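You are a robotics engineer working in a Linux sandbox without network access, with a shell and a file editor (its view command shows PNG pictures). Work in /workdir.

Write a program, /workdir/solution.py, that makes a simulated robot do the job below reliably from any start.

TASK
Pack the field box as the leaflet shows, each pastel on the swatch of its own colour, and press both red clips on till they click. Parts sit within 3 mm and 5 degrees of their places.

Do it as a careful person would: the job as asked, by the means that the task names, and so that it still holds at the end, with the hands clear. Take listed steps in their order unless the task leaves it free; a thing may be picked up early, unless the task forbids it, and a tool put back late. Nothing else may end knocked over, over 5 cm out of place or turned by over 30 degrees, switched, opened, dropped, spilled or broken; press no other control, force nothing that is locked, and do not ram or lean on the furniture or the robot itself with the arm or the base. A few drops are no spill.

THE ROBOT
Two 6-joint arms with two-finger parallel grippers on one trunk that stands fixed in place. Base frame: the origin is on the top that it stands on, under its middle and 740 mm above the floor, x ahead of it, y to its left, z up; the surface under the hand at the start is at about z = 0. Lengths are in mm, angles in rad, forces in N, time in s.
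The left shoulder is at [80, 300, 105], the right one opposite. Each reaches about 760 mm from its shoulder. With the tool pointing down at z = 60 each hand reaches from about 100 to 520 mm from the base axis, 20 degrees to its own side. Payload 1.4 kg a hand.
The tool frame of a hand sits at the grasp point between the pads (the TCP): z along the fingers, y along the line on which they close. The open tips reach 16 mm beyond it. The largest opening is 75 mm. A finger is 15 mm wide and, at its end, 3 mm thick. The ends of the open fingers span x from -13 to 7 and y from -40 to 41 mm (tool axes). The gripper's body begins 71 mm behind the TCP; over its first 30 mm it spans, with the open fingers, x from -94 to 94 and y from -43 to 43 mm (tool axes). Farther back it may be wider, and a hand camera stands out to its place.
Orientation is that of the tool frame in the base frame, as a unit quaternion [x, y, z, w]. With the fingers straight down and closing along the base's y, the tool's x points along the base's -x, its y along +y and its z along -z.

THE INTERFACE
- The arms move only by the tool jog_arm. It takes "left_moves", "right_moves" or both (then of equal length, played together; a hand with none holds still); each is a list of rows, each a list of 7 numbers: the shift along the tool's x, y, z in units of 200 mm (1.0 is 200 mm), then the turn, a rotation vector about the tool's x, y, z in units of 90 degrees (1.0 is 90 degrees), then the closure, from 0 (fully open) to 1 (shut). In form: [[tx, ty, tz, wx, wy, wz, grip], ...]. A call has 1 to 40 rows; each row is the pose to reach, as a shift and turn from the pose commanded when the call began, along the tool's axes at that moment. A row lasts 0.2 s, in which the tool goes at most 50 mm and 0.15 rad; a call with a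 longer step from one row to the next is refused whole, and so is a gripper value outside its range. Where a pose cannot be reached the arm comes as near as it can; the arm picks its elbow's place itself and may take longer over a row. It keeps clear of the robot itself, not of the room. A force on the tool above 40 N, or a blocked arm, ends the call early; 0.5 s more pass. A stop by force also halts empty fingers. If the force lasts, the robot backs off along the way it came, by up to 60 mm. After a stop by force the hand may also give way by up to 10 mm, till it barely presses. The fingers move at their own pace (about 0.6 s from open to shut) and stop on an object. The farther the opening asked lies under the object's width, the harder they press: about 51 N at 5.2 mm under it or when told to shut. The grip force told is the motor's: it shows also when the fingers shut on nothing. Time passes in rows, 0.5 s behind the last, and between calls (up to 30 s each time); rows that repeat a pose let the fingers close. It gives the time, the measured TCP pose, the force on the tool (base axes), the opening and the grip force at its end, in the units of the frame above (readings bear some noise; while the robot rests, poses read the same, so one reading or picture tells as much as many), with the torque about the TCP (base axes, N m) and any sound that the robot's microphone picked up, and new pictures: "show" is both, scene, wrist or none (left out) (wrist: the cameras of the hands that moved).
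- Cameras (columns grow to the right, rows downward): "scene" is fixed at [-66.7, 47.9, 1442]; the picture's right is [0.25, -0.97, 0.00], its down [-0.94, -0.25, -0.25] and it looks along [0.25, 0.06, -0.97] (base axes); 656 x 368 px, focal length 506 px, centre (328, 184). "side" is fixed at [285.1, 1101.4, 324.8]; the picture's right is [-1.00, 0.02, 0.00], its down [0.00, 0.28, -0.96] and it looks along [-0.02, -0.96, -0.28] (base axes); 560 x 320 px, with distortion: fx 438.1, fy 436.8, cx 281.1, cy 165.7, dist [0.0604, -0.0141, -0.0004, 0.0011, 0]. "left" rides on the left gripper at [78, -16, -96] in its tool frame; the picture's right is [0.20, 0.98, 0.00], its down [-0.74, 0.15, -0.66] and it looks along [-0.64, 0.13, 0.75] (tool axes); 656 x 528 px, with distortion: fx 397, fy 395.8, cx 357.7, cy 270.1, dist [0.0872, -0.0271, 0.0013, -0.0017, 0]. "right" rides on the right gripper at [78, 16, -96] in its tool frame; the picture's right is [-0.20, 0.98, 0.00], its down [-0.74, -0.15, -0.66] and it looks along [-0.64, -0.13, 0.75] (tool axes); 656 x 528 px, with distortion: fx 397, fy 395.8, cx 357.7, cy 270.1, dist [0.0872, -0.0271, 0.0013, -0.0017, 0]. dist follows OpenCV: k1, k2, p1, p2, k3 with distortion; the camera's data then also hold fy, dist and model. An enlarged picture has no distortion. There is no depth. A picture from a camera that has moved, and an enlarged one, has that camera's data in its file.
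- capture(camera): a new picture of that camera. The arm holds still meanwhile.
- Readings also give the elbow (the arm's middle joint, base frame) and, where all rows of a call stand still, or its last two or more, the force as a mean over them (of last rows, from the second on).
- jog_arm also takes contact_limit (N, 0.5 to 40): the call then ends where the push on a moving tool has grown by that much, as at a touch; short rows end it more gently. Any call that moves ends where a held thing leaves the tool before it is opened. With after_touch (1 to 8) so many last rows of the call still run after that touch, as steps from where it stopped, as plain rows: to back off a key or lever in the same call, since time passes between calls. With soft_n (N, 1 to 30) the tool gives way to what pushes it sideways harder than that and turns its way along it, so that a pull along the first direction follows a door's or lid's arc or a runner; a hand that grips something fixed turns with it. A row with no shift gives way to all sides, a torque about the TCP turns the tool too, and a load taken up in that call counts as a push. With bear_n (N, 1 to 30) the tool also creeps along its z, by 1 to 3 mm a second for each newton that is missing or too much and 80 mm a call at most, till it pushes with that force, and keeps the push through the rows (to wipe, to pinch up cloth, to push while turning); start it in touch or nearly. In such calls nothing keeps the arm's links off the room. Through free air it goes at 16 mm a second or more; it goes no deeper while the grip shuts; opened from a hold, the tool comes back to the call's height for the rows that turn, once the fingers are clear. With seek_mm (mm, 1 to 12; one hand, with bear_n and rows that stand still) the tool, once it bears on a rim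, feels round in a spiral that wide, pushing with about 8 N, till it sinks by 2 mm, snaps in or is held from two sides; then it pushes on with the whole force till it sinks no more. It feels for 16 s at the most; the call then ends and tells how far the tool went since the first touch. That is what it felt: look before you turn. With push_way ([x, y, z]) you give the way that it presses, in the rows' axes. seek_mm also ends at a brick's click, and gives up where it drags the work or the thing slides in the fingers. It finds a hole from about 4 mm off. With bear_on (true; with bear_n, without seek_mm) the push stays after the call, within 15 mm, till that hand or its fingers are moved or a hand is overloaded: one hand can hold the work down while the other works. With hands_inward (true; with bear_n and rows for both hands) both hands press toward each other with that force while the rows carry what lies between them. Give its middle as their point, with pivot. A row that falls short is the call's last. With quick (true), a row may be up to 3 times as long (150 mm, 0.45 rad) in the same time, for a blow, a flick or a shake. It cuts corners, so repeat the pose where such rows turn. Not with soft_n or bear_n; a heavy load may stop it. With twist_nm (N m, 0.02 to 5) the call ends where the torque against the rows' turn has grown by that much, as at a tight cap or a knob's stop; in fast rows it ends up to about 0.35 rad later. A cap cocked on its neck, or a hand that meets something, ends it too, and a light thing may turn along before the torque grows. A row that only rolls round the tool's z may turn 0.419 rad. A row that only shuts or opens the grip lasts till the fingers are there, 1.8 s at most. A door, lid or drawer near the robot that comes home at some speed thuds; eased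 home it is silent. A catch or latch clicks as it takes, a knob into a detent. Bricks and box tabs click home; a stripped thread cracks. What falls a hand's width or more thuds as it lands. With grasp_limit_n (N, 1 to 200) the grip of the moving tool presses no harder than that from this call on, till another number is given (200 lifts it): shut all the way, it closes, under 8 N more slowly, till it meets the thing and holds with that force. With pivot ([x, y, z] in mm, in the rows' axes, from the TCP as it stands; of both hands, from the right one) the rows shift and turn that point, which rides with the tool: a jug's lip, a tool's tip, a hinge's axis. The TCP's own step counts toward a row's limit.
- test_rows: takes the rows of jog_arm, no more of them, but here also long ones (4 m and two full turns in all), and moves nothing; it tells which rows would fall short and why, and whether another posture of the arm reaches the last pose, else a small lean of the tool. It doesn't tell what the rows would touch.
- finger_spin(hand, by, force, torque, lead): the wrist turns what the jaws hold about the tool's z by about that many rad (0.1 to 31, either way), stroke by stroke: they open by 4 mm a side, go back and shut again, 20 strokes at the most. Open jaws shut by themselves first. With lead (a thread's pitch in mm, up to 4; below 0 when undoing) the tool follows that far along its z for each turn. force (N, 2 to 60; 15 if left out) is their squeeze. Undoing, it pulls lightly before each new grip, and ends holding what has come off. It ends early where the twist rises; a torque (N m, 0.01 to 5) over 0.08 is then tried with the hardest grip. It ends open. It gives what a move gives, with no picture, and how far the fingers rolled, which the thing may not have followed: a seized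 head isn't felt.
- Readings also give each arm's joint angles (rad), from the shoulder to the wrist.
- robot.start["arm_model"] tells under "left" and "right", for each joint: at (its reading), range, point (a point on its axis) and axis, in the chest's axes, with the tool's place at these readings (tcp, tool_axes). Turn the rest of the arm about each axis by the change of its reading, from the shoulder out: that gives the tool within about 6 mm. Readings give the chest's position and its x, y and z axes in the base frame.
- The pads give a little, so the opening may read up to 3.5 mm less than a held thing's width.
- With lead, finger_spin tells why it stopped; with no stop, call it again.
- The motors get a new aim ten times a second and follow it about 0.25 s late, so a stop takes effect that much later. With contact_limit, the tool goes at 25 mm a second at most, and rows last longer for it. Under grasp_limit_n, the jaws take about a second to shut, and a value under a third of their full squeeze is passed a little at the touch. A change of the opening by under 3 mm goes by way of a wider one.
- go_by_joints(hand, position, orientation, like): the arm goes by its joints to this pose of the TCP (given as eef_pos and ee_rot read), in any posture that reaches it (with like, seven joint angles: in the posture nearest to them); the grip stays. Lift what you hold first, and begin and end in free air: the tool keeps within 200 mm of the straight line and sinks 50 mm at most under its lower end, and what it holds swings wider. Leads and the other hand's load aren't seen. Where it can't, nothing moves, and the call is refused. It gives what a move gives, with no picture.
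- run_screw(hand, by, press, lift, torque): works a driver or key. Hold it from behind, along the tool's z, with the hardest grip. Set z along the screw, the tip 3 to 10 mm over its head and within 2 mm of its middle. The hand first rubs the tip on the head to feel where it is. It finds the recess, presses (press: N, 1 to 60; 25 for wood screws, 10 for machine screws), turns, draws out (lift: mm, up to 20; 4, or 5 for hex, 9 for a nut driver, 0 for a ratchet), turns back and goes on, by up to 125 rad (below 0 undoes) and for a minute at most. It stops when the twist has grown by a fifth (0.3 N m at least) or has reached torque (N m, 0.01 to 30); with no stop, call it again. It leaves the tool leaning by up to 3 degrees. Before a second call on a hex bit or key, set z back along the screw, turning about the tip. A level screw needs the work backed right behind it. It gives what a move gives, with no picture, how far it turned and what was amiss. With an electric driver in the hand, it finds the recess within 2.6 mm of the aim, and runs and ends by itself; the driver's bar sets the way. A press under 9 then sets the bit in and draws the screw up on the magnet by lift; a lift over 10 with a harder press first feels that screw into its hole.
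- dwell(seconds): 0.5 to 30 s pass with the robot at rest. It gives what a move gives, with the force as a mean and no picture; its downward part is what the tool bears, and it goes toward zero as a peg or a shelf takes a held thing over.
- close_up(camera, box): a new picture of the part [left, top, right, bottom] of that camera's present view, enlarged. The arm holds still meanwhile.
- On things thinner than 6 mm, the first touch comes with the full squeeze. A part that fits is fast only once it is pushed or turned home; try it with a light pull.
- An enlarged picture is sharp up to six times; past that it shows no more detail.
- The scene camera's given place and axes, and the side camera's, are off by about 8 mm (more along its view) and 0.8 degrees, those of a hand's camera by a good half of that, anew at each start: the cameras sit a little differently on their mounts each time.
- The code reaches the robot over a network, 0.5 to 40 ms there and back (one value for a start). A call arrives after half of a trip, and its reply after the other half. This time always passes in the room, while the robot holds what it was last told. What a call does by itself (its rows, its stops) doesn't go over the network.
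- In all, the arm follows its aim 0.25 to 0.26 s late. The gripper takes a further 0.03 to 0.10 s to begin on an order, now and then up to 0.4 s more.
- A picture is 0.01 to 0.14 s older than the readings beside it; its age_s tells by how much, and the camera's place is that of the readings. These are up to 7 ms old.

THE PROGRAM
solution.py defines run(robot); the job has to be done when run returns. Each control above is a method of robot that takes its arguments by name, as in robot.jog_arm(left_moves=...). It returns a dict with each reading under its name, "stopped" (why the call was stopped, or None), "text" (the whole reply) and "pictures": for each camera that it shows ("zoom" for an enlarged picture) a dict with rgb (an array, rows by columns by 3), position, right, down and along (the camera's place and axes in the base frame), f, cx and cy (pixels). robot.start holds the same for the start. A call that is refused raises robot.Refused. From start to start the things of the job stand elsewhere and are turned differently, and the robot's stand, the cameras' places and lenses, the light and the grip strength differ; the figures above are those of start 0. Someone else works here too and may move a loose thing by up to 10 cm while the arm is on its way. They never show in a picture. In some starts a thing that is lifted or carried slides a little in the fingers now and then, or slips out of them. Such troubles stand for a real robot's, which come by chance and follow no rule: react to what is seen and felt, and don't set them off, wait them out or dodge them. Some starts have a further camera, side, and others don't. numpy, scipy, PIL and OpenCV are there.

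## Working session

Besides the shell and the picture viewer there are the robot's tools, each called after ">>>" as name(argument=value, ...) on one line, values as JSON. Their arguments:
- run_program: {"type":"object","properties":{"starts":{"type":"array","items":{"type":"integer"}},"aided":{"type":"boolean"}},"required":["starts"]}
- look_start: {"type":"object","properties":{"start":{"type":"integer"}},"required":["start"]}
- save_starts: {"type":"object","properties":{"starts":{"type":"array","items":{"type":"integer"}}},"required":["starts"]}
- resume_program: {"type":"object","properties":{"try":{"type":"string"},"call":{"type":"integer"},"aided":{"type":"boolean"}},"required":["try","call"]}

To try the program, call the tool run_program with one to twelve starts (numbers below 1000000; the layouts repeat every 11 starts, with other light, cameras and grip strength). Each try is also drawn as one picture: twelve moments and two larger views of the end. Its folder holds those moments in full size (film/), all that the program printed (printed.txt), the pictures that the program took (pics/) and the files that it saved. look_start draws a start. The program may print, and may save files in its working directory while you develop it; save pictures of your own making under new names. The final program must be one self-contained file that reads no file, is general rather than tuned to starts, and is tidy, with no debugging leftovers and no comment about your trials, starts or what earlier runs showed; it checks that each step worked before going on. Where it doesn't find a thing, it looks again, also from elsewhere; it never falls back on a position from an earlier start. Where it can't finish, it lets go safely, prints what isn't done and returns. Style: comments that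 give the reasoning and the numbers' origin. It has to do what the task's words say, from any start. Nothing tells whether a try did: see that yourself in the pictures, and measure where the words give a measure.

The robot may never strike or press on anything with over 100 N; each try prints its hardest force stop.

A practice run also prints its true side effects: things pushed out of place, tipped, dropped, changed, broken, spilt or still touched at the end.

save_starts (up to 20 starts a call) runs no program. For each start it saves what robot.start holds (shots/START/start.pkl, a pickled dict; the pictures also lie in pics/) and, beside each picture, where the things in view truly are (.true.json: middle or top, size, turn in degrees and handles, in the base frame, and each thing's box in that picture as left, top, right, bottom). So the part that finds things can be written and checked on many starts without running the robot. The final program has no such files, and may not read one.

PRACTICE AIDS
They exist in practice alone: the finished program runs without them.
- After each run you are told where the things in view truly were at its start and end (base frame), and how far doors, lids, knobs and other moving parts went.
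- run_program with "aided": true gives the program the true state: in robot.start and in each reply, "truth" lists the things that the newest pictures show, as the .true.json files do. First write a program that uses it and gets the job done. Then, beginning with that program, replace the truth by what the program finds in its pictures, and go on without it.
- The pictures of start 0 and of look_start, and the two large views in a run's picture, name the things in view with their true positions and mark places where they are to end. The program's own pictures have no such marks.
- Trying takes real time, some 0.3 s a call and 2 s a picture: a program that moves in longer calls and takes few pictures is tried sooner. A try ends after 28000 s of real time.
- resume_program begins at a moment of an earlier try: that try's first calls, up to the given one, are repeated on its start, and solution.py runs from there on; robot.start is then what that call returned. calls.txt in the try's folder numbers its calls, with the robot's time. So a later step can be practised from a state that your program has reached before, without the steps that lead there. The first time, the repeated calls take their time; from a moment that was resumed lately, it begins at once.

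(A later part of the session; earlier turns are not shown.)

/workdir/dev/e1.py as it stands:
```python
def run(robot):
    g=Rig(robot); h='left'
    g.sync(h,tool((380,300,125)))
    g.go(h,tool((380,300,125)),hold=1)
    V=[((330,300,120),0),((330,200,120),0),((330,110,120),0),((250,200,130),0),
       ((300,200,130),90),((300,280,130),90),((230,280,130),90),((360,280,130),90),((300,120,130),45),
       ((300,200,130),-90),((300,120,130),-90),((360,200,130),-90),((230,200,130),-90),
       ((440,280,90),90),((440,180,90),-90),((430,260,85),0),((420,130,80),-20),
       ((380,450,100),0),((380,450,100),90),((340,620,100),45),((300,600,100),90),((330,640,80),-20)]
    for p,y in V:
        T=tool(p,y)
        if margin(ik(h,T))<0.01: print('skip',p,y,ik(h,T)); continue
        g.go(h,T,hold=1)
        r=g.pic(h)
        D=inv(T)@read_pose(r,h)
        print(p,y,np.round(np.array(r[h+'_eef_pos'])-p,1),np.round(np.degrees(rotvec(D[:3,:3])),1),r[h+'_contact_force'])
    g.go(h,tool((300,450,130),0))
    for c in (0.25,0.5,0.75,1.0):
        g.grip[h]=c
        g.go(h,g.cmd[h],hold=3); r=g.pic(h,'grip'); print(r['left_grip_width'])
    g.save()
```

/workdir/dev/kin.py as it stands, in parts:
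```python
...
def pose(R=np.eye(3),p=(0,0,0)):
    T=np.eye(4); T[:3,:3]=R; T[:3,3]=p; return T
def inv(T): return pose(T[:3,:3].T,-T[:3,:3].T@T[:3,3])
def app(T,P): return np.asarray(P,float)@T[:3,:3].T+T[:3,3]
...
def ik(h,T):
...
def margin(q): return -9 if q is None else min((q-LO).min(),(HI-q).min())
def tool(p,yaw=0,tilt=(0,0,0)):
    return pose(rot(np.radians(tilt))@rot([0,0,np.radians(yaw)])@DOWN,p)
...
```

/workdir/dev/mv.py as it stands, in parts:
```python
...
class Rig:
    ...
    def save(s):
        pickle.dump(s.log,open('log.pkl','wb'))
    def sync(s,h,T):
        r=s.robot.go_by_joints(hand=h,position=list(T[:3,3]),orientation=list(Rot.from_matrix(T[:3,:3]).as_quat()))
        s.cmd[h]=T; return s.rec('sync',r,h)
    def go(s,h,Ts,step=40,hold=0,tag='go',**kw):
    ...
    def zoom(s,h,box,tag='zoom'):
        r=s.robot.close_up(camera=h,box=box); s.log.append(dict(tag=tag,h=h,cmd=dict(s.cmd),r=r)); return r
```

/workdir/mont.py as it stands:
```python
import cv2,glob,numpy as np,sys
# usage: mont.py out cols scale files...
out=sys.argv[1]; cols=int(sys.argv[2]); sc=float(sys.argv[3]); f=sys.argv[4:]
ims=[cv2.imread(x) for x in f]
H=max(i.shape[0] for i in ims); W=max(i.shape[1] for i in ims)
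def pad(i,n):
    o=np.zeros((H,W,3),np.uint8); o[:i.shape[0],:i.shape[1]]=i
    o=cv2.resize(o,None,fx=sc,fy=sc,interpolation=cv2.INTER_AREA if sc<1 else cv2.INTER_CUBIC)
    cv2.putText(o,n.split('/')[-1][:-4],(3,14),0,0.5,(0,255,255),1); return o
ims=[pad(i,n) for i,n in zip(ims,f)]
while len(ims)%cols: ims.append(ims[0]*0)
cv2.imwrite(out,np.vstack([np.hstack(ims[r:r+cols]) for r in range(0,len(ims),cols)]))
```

>>> run_program(starts=[0])

```text
start 0: the program crashed; ended at 3 s after 4 calls; force stops 0; side effects: none; picture: runs/004_start0/film.png
truly, at the start (base frame, mm): field box middle [297.0, 200.0, 28.0], turned -90.0 degrees; chunky pastel middle [101.0, 142.0, 9.0], turned -115.0 degrees; chunky pastel middle [529.0, -118.0, 13.0], turned -141.0 degrees; chunky pastel middle [68.0, -122.0, 9.0], turned -10.0 degrees; chunky pastel middle [438.0, -190.0, 17.0], turned 169.0 degrees; chunky pastel middle [343.0, 14.0, 17.0], turned 66.0 degrees; chunky pastel middle [348.0, -70.0, 17.0], turned 179.0 degrees; chunky pastel middle [462.0, -120.0, 17.0], turned -45.0 degrees; chunky pastel middle [260.0, -95.0, 17.0], turned 122.0 degrees; chunky pastel middle [454.0, -13.0, 17.0], turned -41.0 degrees; chunky pastel middle [133.0, 61.0, 9.0], turned 129.0 degrees; chunky pastel middle [491.0, 101.0, 17.0], turned -64.0 degrees; chunky pastel middle [153.0, -61.0, 9.0], turned -86.0 degrees; foam-lined cover middle [183.0, 495.0, 21.0], turned -44.0 degrees; foam-lined cover middle [355.0, 450.0, 22.0], turned 0.0 degrees; foam-lined cover middle [463.0, 450.0, 22.0], turned 0.0 degrees
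truly, at the end (base frame, mm): field box middle [297.0, 200.0, 28.0], turned -90.0 degrees; chunky pastel middle [101.0, 142.0, 9.0], turned -115.0 degrees; chunky pastel middle [529.0, -118.0, 13.0], turned -141.0 degrees; chunky pastel middle [68.0, -122.0, 9.0], turned -10.0 degrees; chunky pastel middle [438.0, -190.0, 17.0], turned 169.0 degrees; chunky pastel middle [343.0, 14.0, 17.0], turned 66.0 degrees; chunky pastel middle [348.0, -70.0, 17.0], turned 179.0 degrees; chunky pastel middle [462.0, -120.0, 17.0], turned -45.0 degrees; chunky pastel middle [260.0, -95.0, 17.0], turned 122.0 degrees; chunky pastel middle [454.0, -13.0, 17.0], turned -41.0 degrees; chunky pastel middle [133.0, 61.0, 9.0], turned 129.0 degrees; chunky pastel middle [491.0, 101.0, 17.0], turned -64.0 degrees; chunky pastel middle [153.0, -61.0, 9.0], turned -86.0 degrees; foam-lined cover middle [183.0, 495.0, 21.0], turned -44.0 degrees; foam-lined cover middle [355.0, 450.0, 22.0], turned 0.0 degrees; foam-lined cover middle [463.0, 450.0, 22.0], turned 0.0 degrees
Traceback (most recent call last):
  File "solution.py", line 93, in run
    D=inv(T)@read_pose(r,h)
             ~~~~~~~~~^^^^^
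  File "solution.py", line 42, in read_pose
    def read_pose(r,h): return pose(Rot.from_quat(r[h+'_ee_rot']).as_matrix(),r[h+'_eef_pos'])
                                                  ~^^^^^^^^^^^^^
KeyError: 'left_ee_rot'
```

```bash
cd /workdir; sed -i "s/        g.go(h,T,hold=1)/        r=g.go(h,T,hold=1,show='wrist')/; /^        r=g.pic(h)$/d; s/g.go(h,g.cmd\[h\],hold=3); r=g.pic(h,'grip')/r=g.go(h,g.cmd[h],hold=3,show='wrist',tag='grip')/" dev/e1.py; cat dev/kin.py dev/mv.py dev/e1.py > solution.py
```

```text
(no output)
```

>>> run_program(starts=[0])

```text
start 0: the program ran to its end; ended at 58 s after 28 calls; force stops 0; side effects: none; picture: runs/005_start0/film.png
truly, at the start (base frame, mm): field box middle [297.0, 200.0, 28.0], turned -90.0 degrees; chunky pastel middle [101.0, 142.0, 9.0], turned -115.0 degrees; chunky pastel middle [529.0, -118.0, 13.0], turned -141.0 degrees; chunky pastel middle [68.0, -122.0, 9.0], turned -10.0 degrees; chunky pastel middle [438.0, -190.0, 17.0], turned 169.0 degrees; chunky pastel middle [343.0, 14.0, 17.0], turned 66.0 degrees; chunky pastel middle [348.0, -70.0, 17.0], turned 179.0 degrees; chunky pastel middle [462.0, -120.0, 17.0], turned -45.0 degrees; chunky pastel middle [260.0, -95.0, 17.0], turned 122.0 degrees; chunky pastel middle [454.0, -13.0, 17.0], turned -41.0 degrees; chunky pastel middle [133.0, 61.0, 9.0], turned 129.0 degrees; chunky pastel middle [491.0, 101.0, 17.0], turned -64.0 degrees; chunky pastel middle [153.0, -61.0, 9.0], turned -86.0 degrees; foam-lined cover middle [183.0, 495.0, 21.0], turned -44.0 degrees; foam-lined cover middle [355.0, 450.0, 22.0], turned 0.0 degrees; foam-lined cover middle [463.0, 450.0, 22.0], turned 0.0 degrees
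truly, at the end (base frame, mm): field box middle [297.0, 200.0, 28.0], turned -90.0 degrees; chunky pastel middle [101.0, 142.0, 9.0], turned -115.0 degrees; chunky pastel middle [529.0, -118.0, 13.0], turned -141.0 degrees; chunky pastel middle [68.0, -122.0, 9.0], turned -10.0 degrees; chunky pastel middle [438.0, -190.0, 17.0], turned 169.0 degrees; chunky pastel middle [343.0, 14.0, 17.0], turned 66.0 degrees; chunky pastel middle [348.0, -70.0, 17.0], turned 179.0 degrees; chunky pastel middle [462.0, -120.0, 17.0], turned -45.0 degrees; chunky pastel middle [260.0, -95.0, 17.0], turned 122.0 degrees; chunky pastel middle [454.0, -13.0, 17.0], turned -41.0 degrees; chunky pastel middle [133.0, 61.0, 9.0], turned 129.0 degrees; chunky pastel middle [491.0, 101.0, 17.0], turned -64.0 degrees; chunky pastel middle [153.0, -61.0, 9.0], turned -86.0 degrees; foam-lined cover middle [183.0, 495.0, 21.0], turned -44.0 degrees; foam-lined cover middle [355.0, 450.0, 22.0], turned 0.0 degrees; foam-lined cover middle [463.0, 450.0, 22.0], turned 0.0 degrees
(330, 300, 120) 0 [ 0.8 -0.6 -1. ] [ 0.1  0.3 -0.2] [1.5, -0.1, -0.4]
(330, 200, 120) 0 [-0.7 -0.9 -0.8] [ 0.5 -0.2  0.1] [0.5, -0.2, -0.1]
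(330, 110, 120) 0 [-1.8 -1.7 -1. ] [0.5 0.  0.1] [-1.1, 0.6, 0.9]
(250, 200, 130) 0 [ 0.3 -2.6  1.6] [ 0.3  0.1 -0.1] [0.5, 0.3, -0.3]
(300, 200, 130) 90 [ 1.7 -1.  -0.3] [-0.1  0.1  0.2] [0.6, 0.8, 1.0]
(300, 280, 130) 90 [1.1 0.  0. ] [ 0.1 -0.1 -0. ] [0.3, -1.5, -0.1]
(230, 280, 130) 90 [ 1.9  0.2 -0.5] [-0.1 -0.1  0.2] [0.5, -0.2, 1.0]
(360, 280, 130) 90 [-1.1 -1.  -1. ] [ 0.3 -0.2  0.1] [-1.6, -0.3, -0.5]
(300, 120, 130) 45 [-0.7  0.2  1. ] [ 0.3 -0.  -0.1] [-1.4, 1.5, -1.0]
(300, 200, 130) -90 [ 0.9 -0.8 -0.5] [ 0.3  0.2 -0.4] [0.9, -0.3, 0.7]
(300, 120, 130) -90 [ 0.5 -0.4  0.6] [-0.1 -0.2  0. ] [1.8, -2.6, 2.1]
(360, 200, 130) -90 [ 0.2 -1.6 -1.3] [-0.2 -0.1  0. ] [-0.8, 0.0, 0.5]
(230, 200, 130) -90 [ 1.6  1.2 -0.6] [0.2 0.  0.2] [0.4, -0.4, 1.3]
(440, 280, 90) 90 [-0.8 -0.4  0.5] [-0.1 -0.2  0.2] [-1.0, 0.3, -0.9]
(440, 180, 90) -90 [-0.8  0.4 -1.2] [ 0.3  0.2 -0.2] [-1.1, 2.0, 0.1]
(430, 260, 85) 0 [ 0.3 -0.7 -1. ] [-0.1  0.5  0.1] [-0.2, -1.1, -0.5]
(420, 130, 80) -20 [-1.2  0.1  0.2] [-0.  -0.1 -0.1] [-2.7, 1.5, -0.5]
(380, 450, 100) 0 [-0.9  1.9  0.7] [-0.3 -0.2 -0.3] [-0.4, -0.8, -0.3]
(380, 450, 100) 90 [ 0.3 -0.2 -1.5] [-0.4  0.2  0.4] [0.8, 0.2, 0.6]
skip (340, 620, 100) 45 [-0.84572726  0.90326893  0.61876037  1.61956335  1.57079633 -0.0603291 ]
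(300, 600, 100) 90 [-2.  -0.5  0.7] [-0.1 -0.2 -0.3] [-3.2, -4.4, -2.1]
(330, 640, 80) -20 [-2.1 -0.3 -2.7] [ 0.5  0.  -0.5] [-2.9, -3.7, -2.4]
56.2
37.8
19.1
0.0
```

```bash
cd /workdir; d=$(ls -d runs/* | tail -1); cat $d/printed.txt; ls $d; python3 mont.py v/a.png 4 0.6 $(ls $d/pics/*left.png | sed -n 2,13p); python3 mont.py v/b.png 4 0.6 $(ls $d/pics/*left.png | sed -n 14,25p)
```

```text
(330, 300, 120) 0 [ 0.8 -0.6 -1. ] [ 0.1  0.3 -0.2] [1.5, -0.1, -0.4]
(330, 200, 120) 0 [-0.7 -0.9 -0.8] [ 0.5 -0.2  0.1] [0.5, -0.2, -0.1]
(330, 110, 120) 0 [-1.8 -1.7 -1. ] [0.5 0.  0.1] [-1.1, 0.6, 0.9]
(250, 200, 130) 0 [ 0.3 -2.6  1.6] [ 0.3  0.1 -0.1] [0.5, 0.3, -0.3]
(300, 200, 130) 90 [ 1.7 -1.  -0.3] [-0.1  0.1  0.2] [0.6, 0.8, 1.0]
(300, 280, 130) 90 [1.1 0.  0. ] [ 0.1 -0.1 -0. ] [0.3, -1.5, -0.1]
(230, 280, 130) 90 [ 1.9  0.2 -0.5] [-0.1 -0.1  0.2] [0.5, -0.2, 1.0]
(360, 280, 130) 90 [-1.1 -1.  -1. ] [ 0.3 -0.2  0.1] [-1.6, -0.3, -0.5]
(300, 120, 130) 45 [-0.7  0.2  1. ] [ 0.3 -0.  -0.1] [-1.4, 1.5, -1.0]
(300, 200, 130) -90 [ 0.9 -0.8 -0.5] [ 0.3  0.2 -0.4] [0.9, -0.3, 0.7]
(300, 120, 130) -90 [ 0.5 -0.4  0.6] [-0.1 -0.2  0. ] [1.8, -2.6, 2.1]
(360, 200, 130) -90 [ 0.2 -1.6 -1.3] [-0.2 -0.1  0. ] [-0.8, 0.0, 0.5]
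(230, 200, 130) -90 [ 1.6  1.2 -0.6] [0.2 0.  0.2] [0.4, -0.4, 1.3]
(440, 280, 90) 90 [-0.8 -0.4  0.5] [-0.1 -0.2  0.2] [-1.0, 0.3, -0.9]
(440, 180, 90) -90 [-0.8  0.4 -1.2] [ 0.3  0.2 -0.2] [-1.1, 2.0, 0.1]
(430, 260, 85) 0 [ 0.3 -0.7 -1. ] [-0.1  0.5  0.1] [-0.2, -1.1, -0.5]
(420, 130, 80) -20 [-1.2  0.1  0.2] [-0.  -0.1 -0.1] [-2.7, 1.5, -0.5]
(380, 450, 100) 0 [-0.9  1.9  0.7] [-0.3 -0.2 -0.3] [-0.4, -0.8, -0.3]
(380, 450, 100) 90 [ 0.3 -0.2 -1.5] [-0.4  0.2  0.4] [0.8, 0.2, 0.6]
skip (340, 620, 100) 45 [-0.84572726  0.90326893  0.61876037  1.61956335  1.57079633 -0.0603291 ]
(300, 600, 100) 90 [-2.  -0.5  0.7] [-0.1 -0.2 -0.3] [-3.2, -4.4, -2.1]
(330, 640, 80) -20 [-2.1 -0.3 -2.7] [ 0.5  0.  -0.5] [-2.9, -3.7, -2.4]
56.2
37.8
19.1
0.0
calls.txt
film
film.png
log.pkl
pics
printed.txt
solution.py
```

View /workdir/v/a.png

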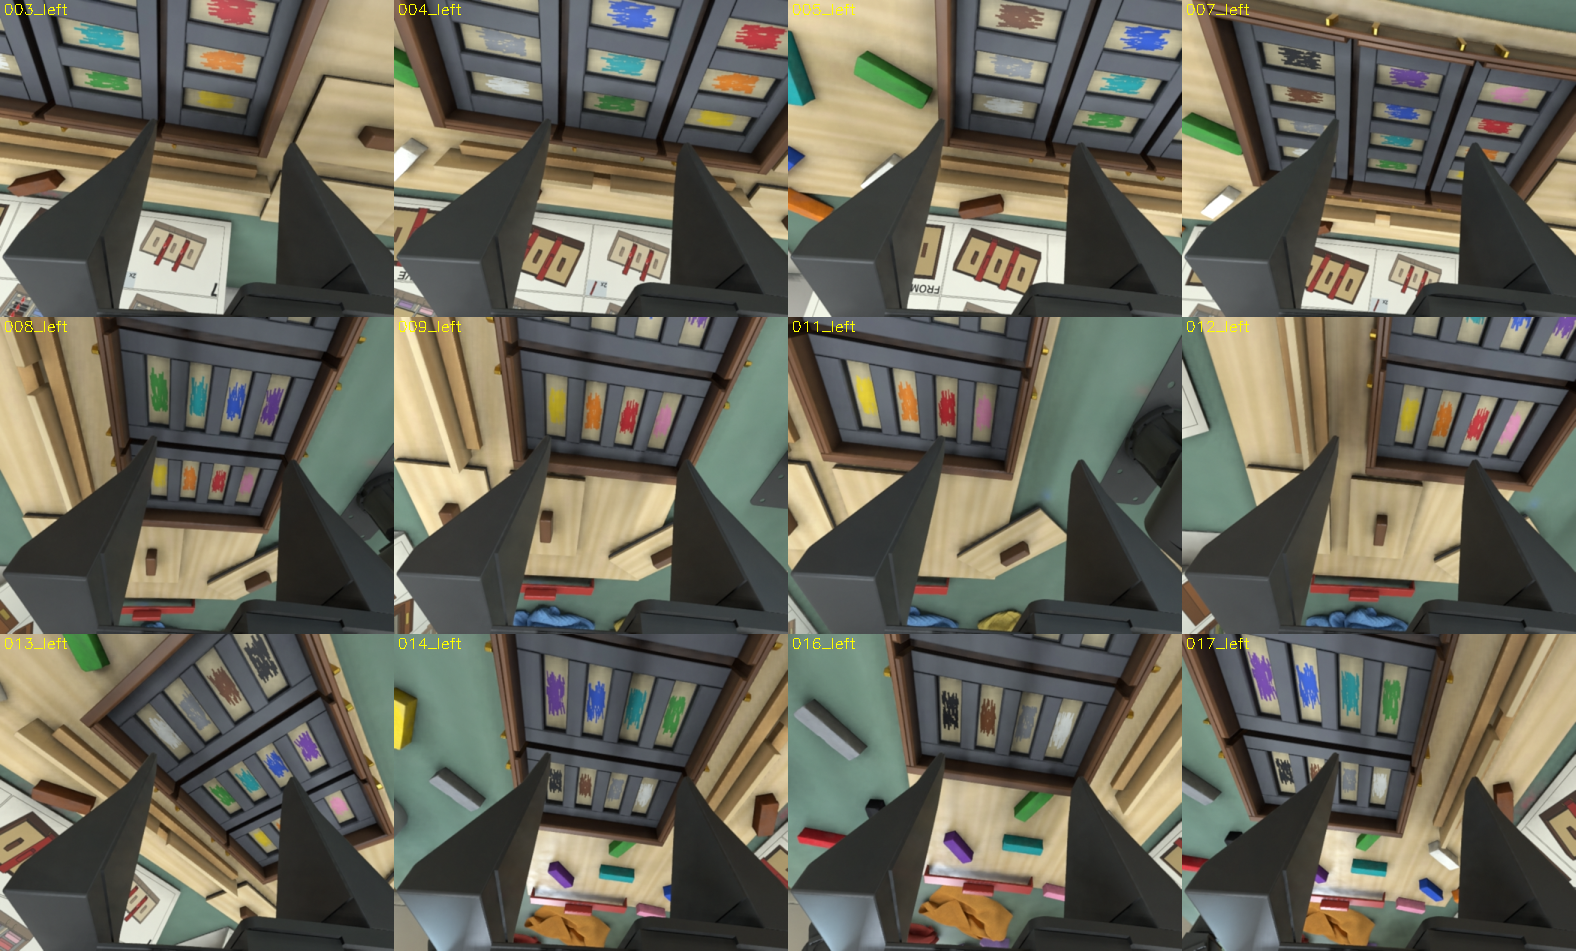

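View /workdir/v/b.png

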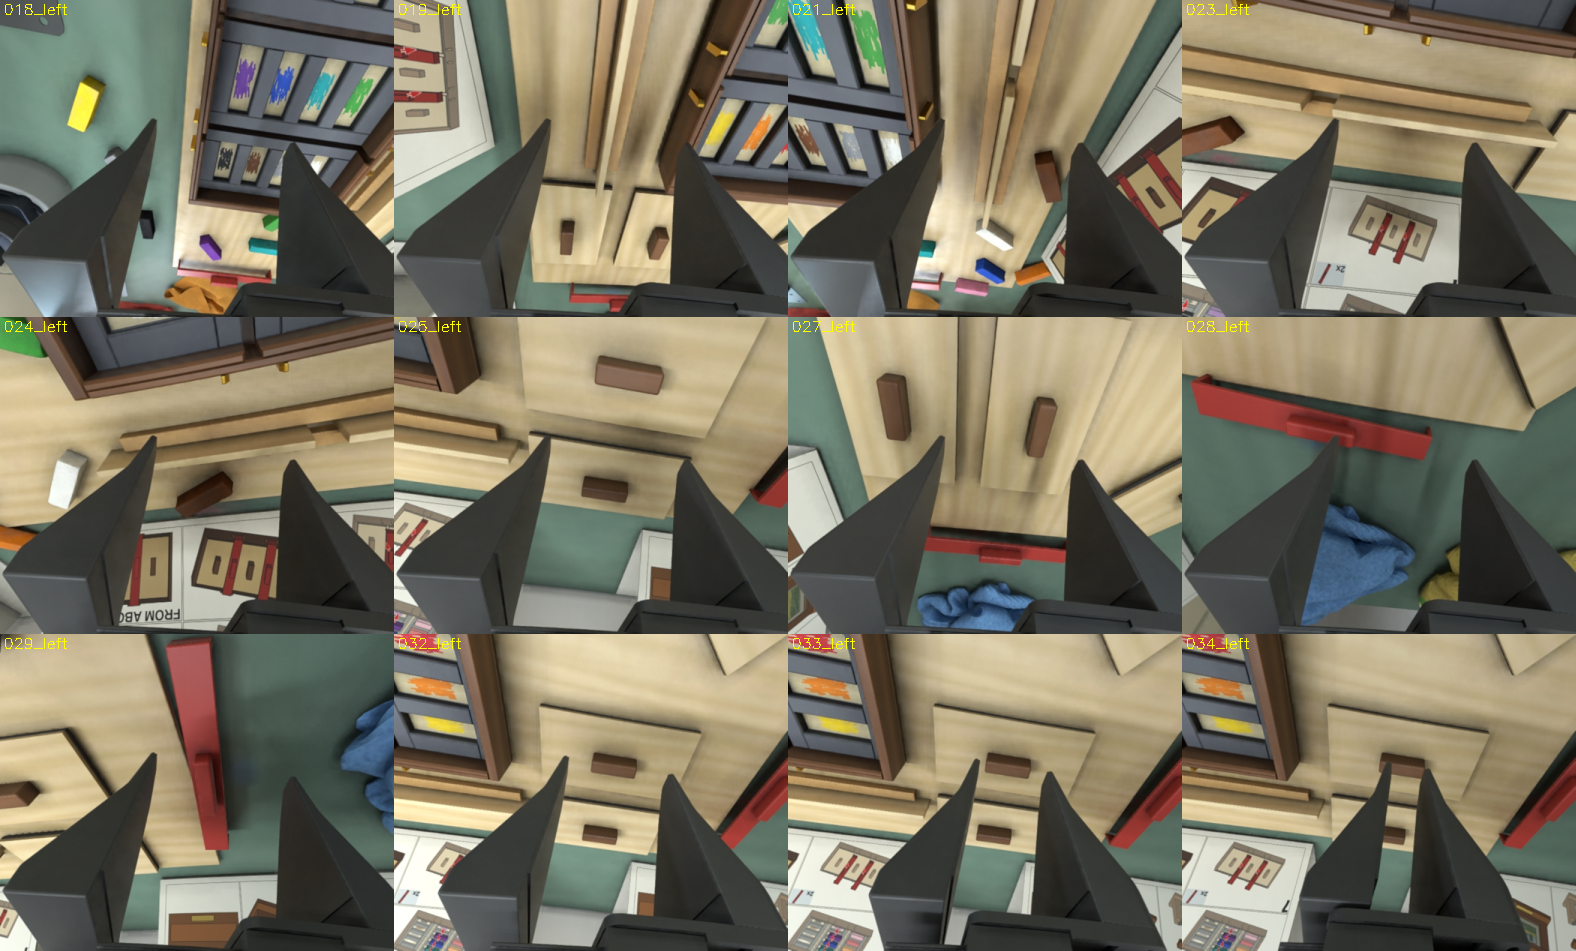

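```bash
cd /workdir; cat > dev/e2.py <<'E'
def run(robot):
    g=Rig(robot); h='left'
    g.sync(h,tool((380,300,125)))
    def look(p,y,targets,tilt=(0,0,0),z=3.0):
        T=tool(p,y,tilt)
        if margin(ik(h,T))<0.01: print('skip',p,y,ik(h,T)); return
        r=g.go(h,T,hold=1,show='wrist')
        c=r['pictures'][h]
        for t in targets:
            d=np.array(t)-c['position']; u=c['cx']+c['f']*d@c['right']/(d@c['along']); v=c['cy']+c['f']*d@c['down']/(d@c['along'])
            w,hh=328/z,264/z
            u=np.clip(u,w,656-w); v=np.clip(v,hh,528-hh)
            g.zoom(h,[int(u-w),int(v-hh),int(u+w),int(v+hh)])
    look((370,250,85),0,[(378,246,40),(378,335,40)])
    look((240,250,90),0,[(212,246,40)])
    look((190,250,70),0,[(209,246,30)],tilt=(0,-15,0),z=2.5)
    g.go(h,tool((200,250,110),0))
    look((220,250,90),90,[(212,246,40)])
    look((380,250,90),90,[(382,246,40)])
    look((420,360,90),90,[(430,360,25)])
    look((400,360,90),0,[(430,360,25),(380,340,40)])
    look((430,210,80),0,[(430,200,25)])
    look((300,350,100),-90,[(378,344,30)])
    look((300,590,70),90,[(255,615,10),(430,595,10)],z=3)
    look((250,620,60),0,[(255,615,10)],z=3)
    g.save()
E
cat dev/kin.py dev/mv.py dev/e2.py > solution.py
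```

```text
(no output)
```

>>> run_program(starts=[0])

```text
start 0: the program ran to its end; ended at 29 s after 27 calls; force stops 0; side effects: none; picture: runs/006_start0/film.png
truly, at the start (base frame, mm): field box middle [297.0, 200.0, 28.0], turned -90.0 degrees; chunky pastel middle [101.0, 142.0, 9.0], turned -115.0 degrees; chunky pastel middle [529.0, -118.0, 13.0], turned -141.0 degrees; chunky pastel middle [68.0, -122.0, 9.0], turned -10.0 degrees; chunky pastel middle [438.0, -190.0, 17.0], turned 169.0 degrees; chunky pastel middle [343.0, 14.0, 17.0], turned 66.0 degrees; chunky pastel middle [348.0, -70.0, 17.0], turned 179.0 degrees; chunky pastel middle [462.0, -120.0, 17.0], turned -45.0 degrees; chunky pastel middle [260.0, -95.0, 17.0], turned 122.0 degrees; chunky pastel middle [454.0, -13.0, 17.0], turned -41.0 degrees; chunky pastel middle [133.0, 61.0, 9.0], turned 129.0 degrees; chunky pastel middle [491.0, 101.0, 17.0], turned -64.0 degrees; chunky pastel middle [153.0, -61.0, 9.0], turned -86.0 degrees; foam-lined cover middle [183.0, 495.0, 21.0], turned -44.0 degrees; foam-lined cover middle [355.0, 450.0, 22.0], turned 0.0 degrees; foam-lined cover middle [463.0, 450.0, 22.0], turned 0.0 degrees
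truly, at the end (base frame, mm): field box middle [297.0, 200.0, 28.0], turned -90.0 degrees; chunky pastel middle [101.0, 142.0, 9.0], turned -115.0 degrees; chunky pastel middle [529.0, -118.0, 13.0], turned -141.0 degrees; chunky pastel middle [68.0, -122.0, 9.0], turned -10.0 degrees; chunky pastel middle [438.0, -190.0, 17.0], turned 169.0 degrees; chunky pastel middle [343.0, 14.0, 17.0], turned 66.0 degrees; chunky pastel middle [348.0, -70.0, 17.0], turned 179.0 degrees; chunky pastel middle [462.0, -120.0, 17.0], turned -45.0 degrees; chunky pastel middle [260.0, -95.0, 17.0], turned 122.0 degrees; chunky pastel middle [454.0, -13.0, 17.0], turned -41.0 degrees; chunky pastel middle [133.0, 61.0, 9.0], turned 129.0 degrees; chunky pastel middle [491.0, 101.0, 17.0], turned -64.0 degrees; chunky pastel middle [153.0, -61.0, 9.0], turned -86.0 degrees; foam-lined cover middle [183.0, 495.0, 21.0], turned -44.0 degrees; foam-lined cover middle [355.0, 450.0, 22.0], turned 0.0 degrees; foam-lined cover middle [463.0, 450.0, 22.0], turned 0.0 degrees
```

```bash
cd /workdir; d=$(ls -d runs/* | tail -1); cat $d/printed.txt; python3 mont.py v/a.png 3 0.8 $(ls $d/pics/*zoom.png | sed -n 1,9p); python3 mont.py v/b.png 3 0.8 $(ls $d/pics/*zoom.png | sed -n 10,18p)
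```

```text
(no output)
```

View /workdir/v/a.png

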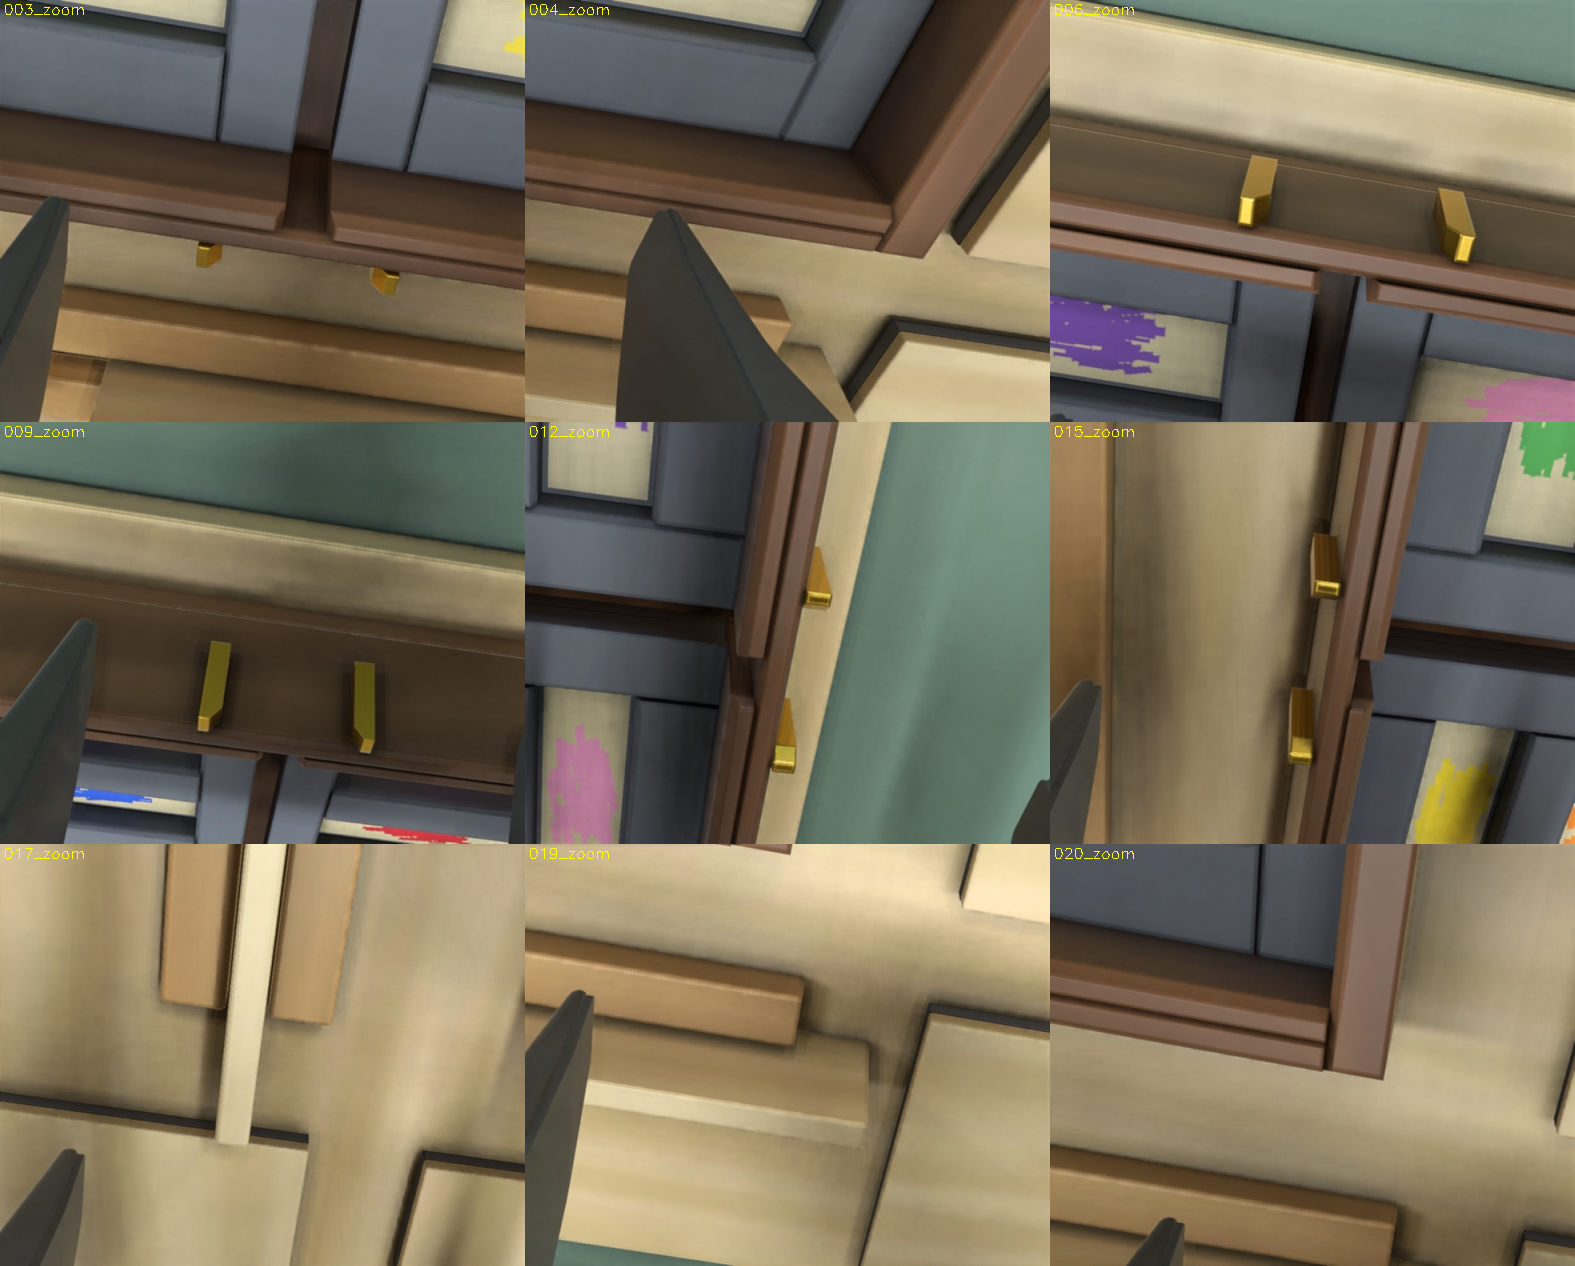

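View /workdir/v/b.png

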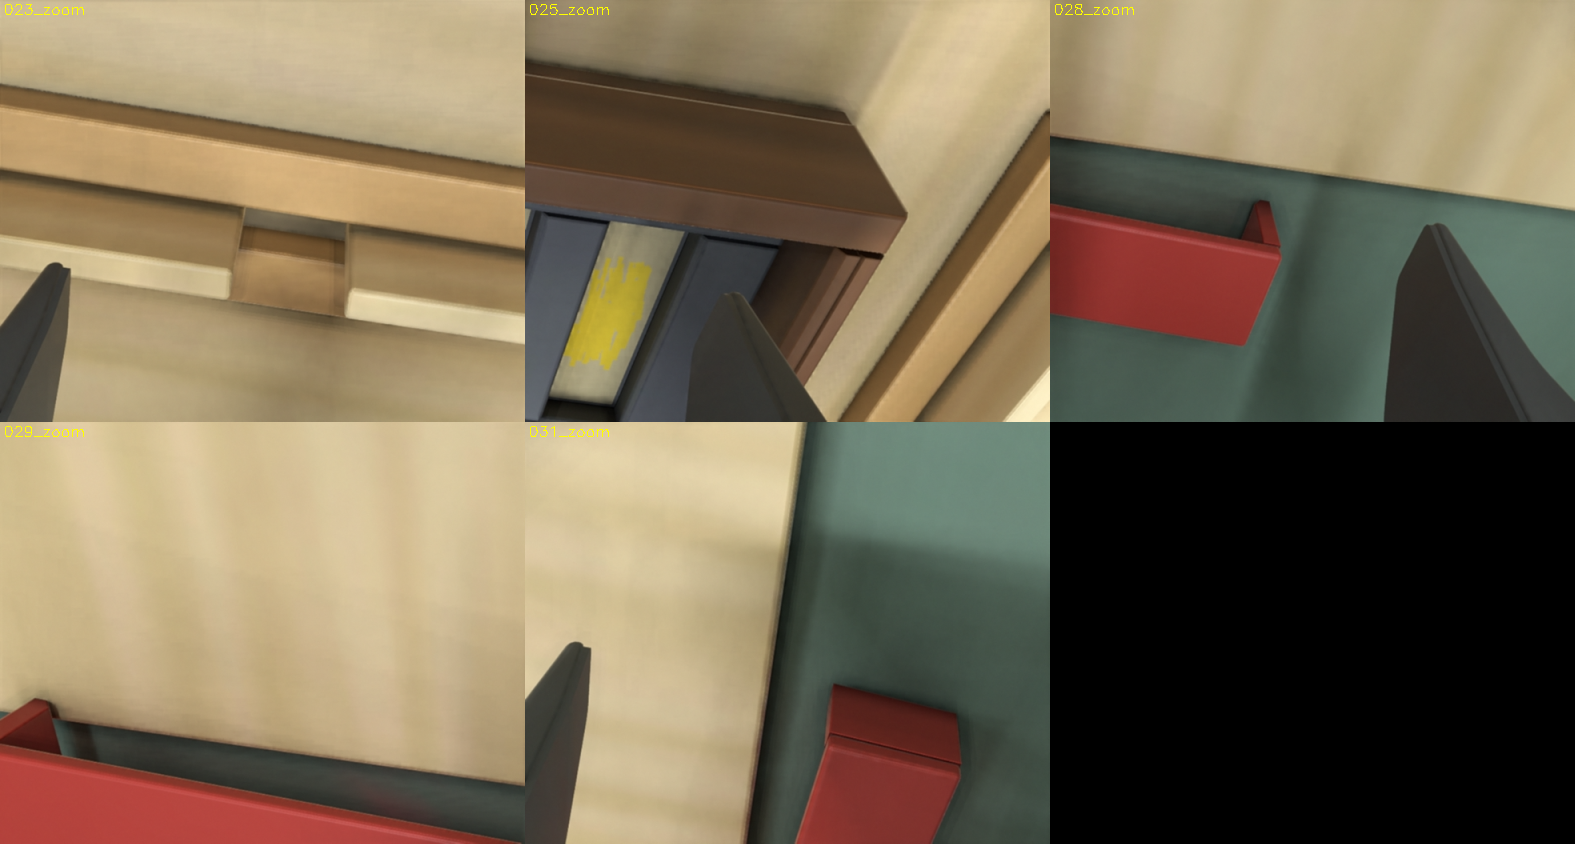

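```bash
cd /workdir; cat > dev/vis0.py <<'E'
from kin import *
import pickle
np.set_printoptions(precision=2,suppress=True,linewidth=170)
class View:
    def __init__(s,c):
        s.f=c['f']; s.K=np.array([[c['f'],0,c['cx']-.5],[0,c.get('fy',c['f']),c['cy']-.5],[0,0,1.]])
        s.raw=c['rgb']; s.h,s.w=s.raw.shape[:2]; s.ok=np.ones((s.h,s.w),np.uint8)
        if 'dist' in c:
            m=cv2.initUndistortRectifyMap(s.K,np.array(c['dist'],float),None,s.K,(s.w,s.h),cv2.CV_32FC1)
            s.raw=cv2.remap(s.raw,*m,cv2.INTER_CUBIC,borderMode=cv2.BORDER_REPLICATE); s.ok=cv2.remap(s.ok,*m,cv2.INTER_NEAREST)
        s.img=cv2.GaussianBlur(s.raw.astype(np.float32),(0,0),0.7)
        U,_,V=np.linalg.svd(np.c_[c['right'],c['down'],c['along']]); s.T=pose(U@V,c['position'])
    def proj(s,P):
        z=np.maximum(P[...,2:],1); return P[...,:2]/z*s.K[[0,1],[0,1]]+s.K[:2,2]
    def ray(s,uv):
        uv=np.asarray(uv,float); return np.concatenate([(uv-s.K[:2,2])/s.K[[0,1],[0,1]],np.ones(uv.shape[:-1]+(1,))],-1)
def cub(x0,x1,y0,y1,z0,z1,m,r=0.): return (min(x0,x1),min(y0,y1),z0,max(x0,x1),max(y0,y1),z1,m,r)
def cast(lo,hi,o,d):
    with np.errstate(all='ignore'):
        a=(lo[None]-o)/d[:,None]; b=(hi[None]-o)/d[:,None]
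    n=np.minimum(a,b); t0=n.max(2); t1=np.maximum(a,b).min(2)
    t0[(t0>t1)|(t1<0)]=np.inf
    k=t0.argmin(1); i=np.arange(len(d))
    return t0[i,k],k,n[i,k].argmax(1)
def draw(v,T,C,img=None,sc=2,col=(0,255,255)):
    "visible edges of cuboids C at T (object->camera)"
    if img is None: img=cv2.resize(v.raw[...,::-1],None,fx=sc,fy=sc,interpolation=cv2.INTER_CUBIC)
    lo=np.array([c[:3] for c in C],float); hi=np.array([c[3:6] for c in C],float); o=inv(T)[:3,3]; P=[]
    for l,h in zip(lo,hi):
        for k in range(3):
            t=np.arange(l[k],h[k]+.01,1.0)
            for a in (l,h):
                for b in (l,h):
                    p=np.zeros((len(t),3)); p[:,k]=t; p[:,(k+1)%3]=a[(k+1)%3]; p[:,(k+2)%3]=b[(k+2)%3]; P.append(p)
    P=np.vstack(P); uv=v.proj(app(T,P)); m=(uv>0).all(1)&(uv[:,0]<v.w-1)&(uv[:,1]<v.h-1); P=P[m]; uv=uv[m]
    t,_,_=cast(lo+.02,hi-.02,o,P-o)
    for u in (uv[t>0.9999]+.5)*sc-.5: cv2.circle(img,(int(round(u[0])),int(round(u[1]))),0,col,-1)
    return img
def views(run):
    L=pickle.load(open(run+'/log.pkl','rb')); out=[]
    last=None
    for e in L:
        if 'left_eef_pos' in e['r']: last=e['r']
        for k,c in e['r'].get('pictures',{}).items():
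            v=View(c); v.name=k; v.e=e; v.r=last; out.append(v)
    return out
E
python3 - <<'E'
import sys; sys.path.insert(0,'dev')
from vis0 import *
V=views('runs/005_start0')
for n,i in enumerate([3,4]):
    v=V[i]; im=cv2.resize(v.raw[:330,:,::-1],None,fx=2.2,fy=2.2,interpolation=cv2.INTER_CUBIC)
    for x in range(0,656,50):
        for y in range(0,330,50): cv2.drawMarker(im,(int((x+.5)*2.2),int((y+.5)*2.2)),(0,255,255),cv2.MARKER_CROSS,6)
    cv2.imwrite(f'v/c{n}.png',im)
cv2.imwrite('v/a.png',np.vstack([cv2.imread(f'v/c{n}.png') for n in range(2)]))
E
```

```text
(no output)
```

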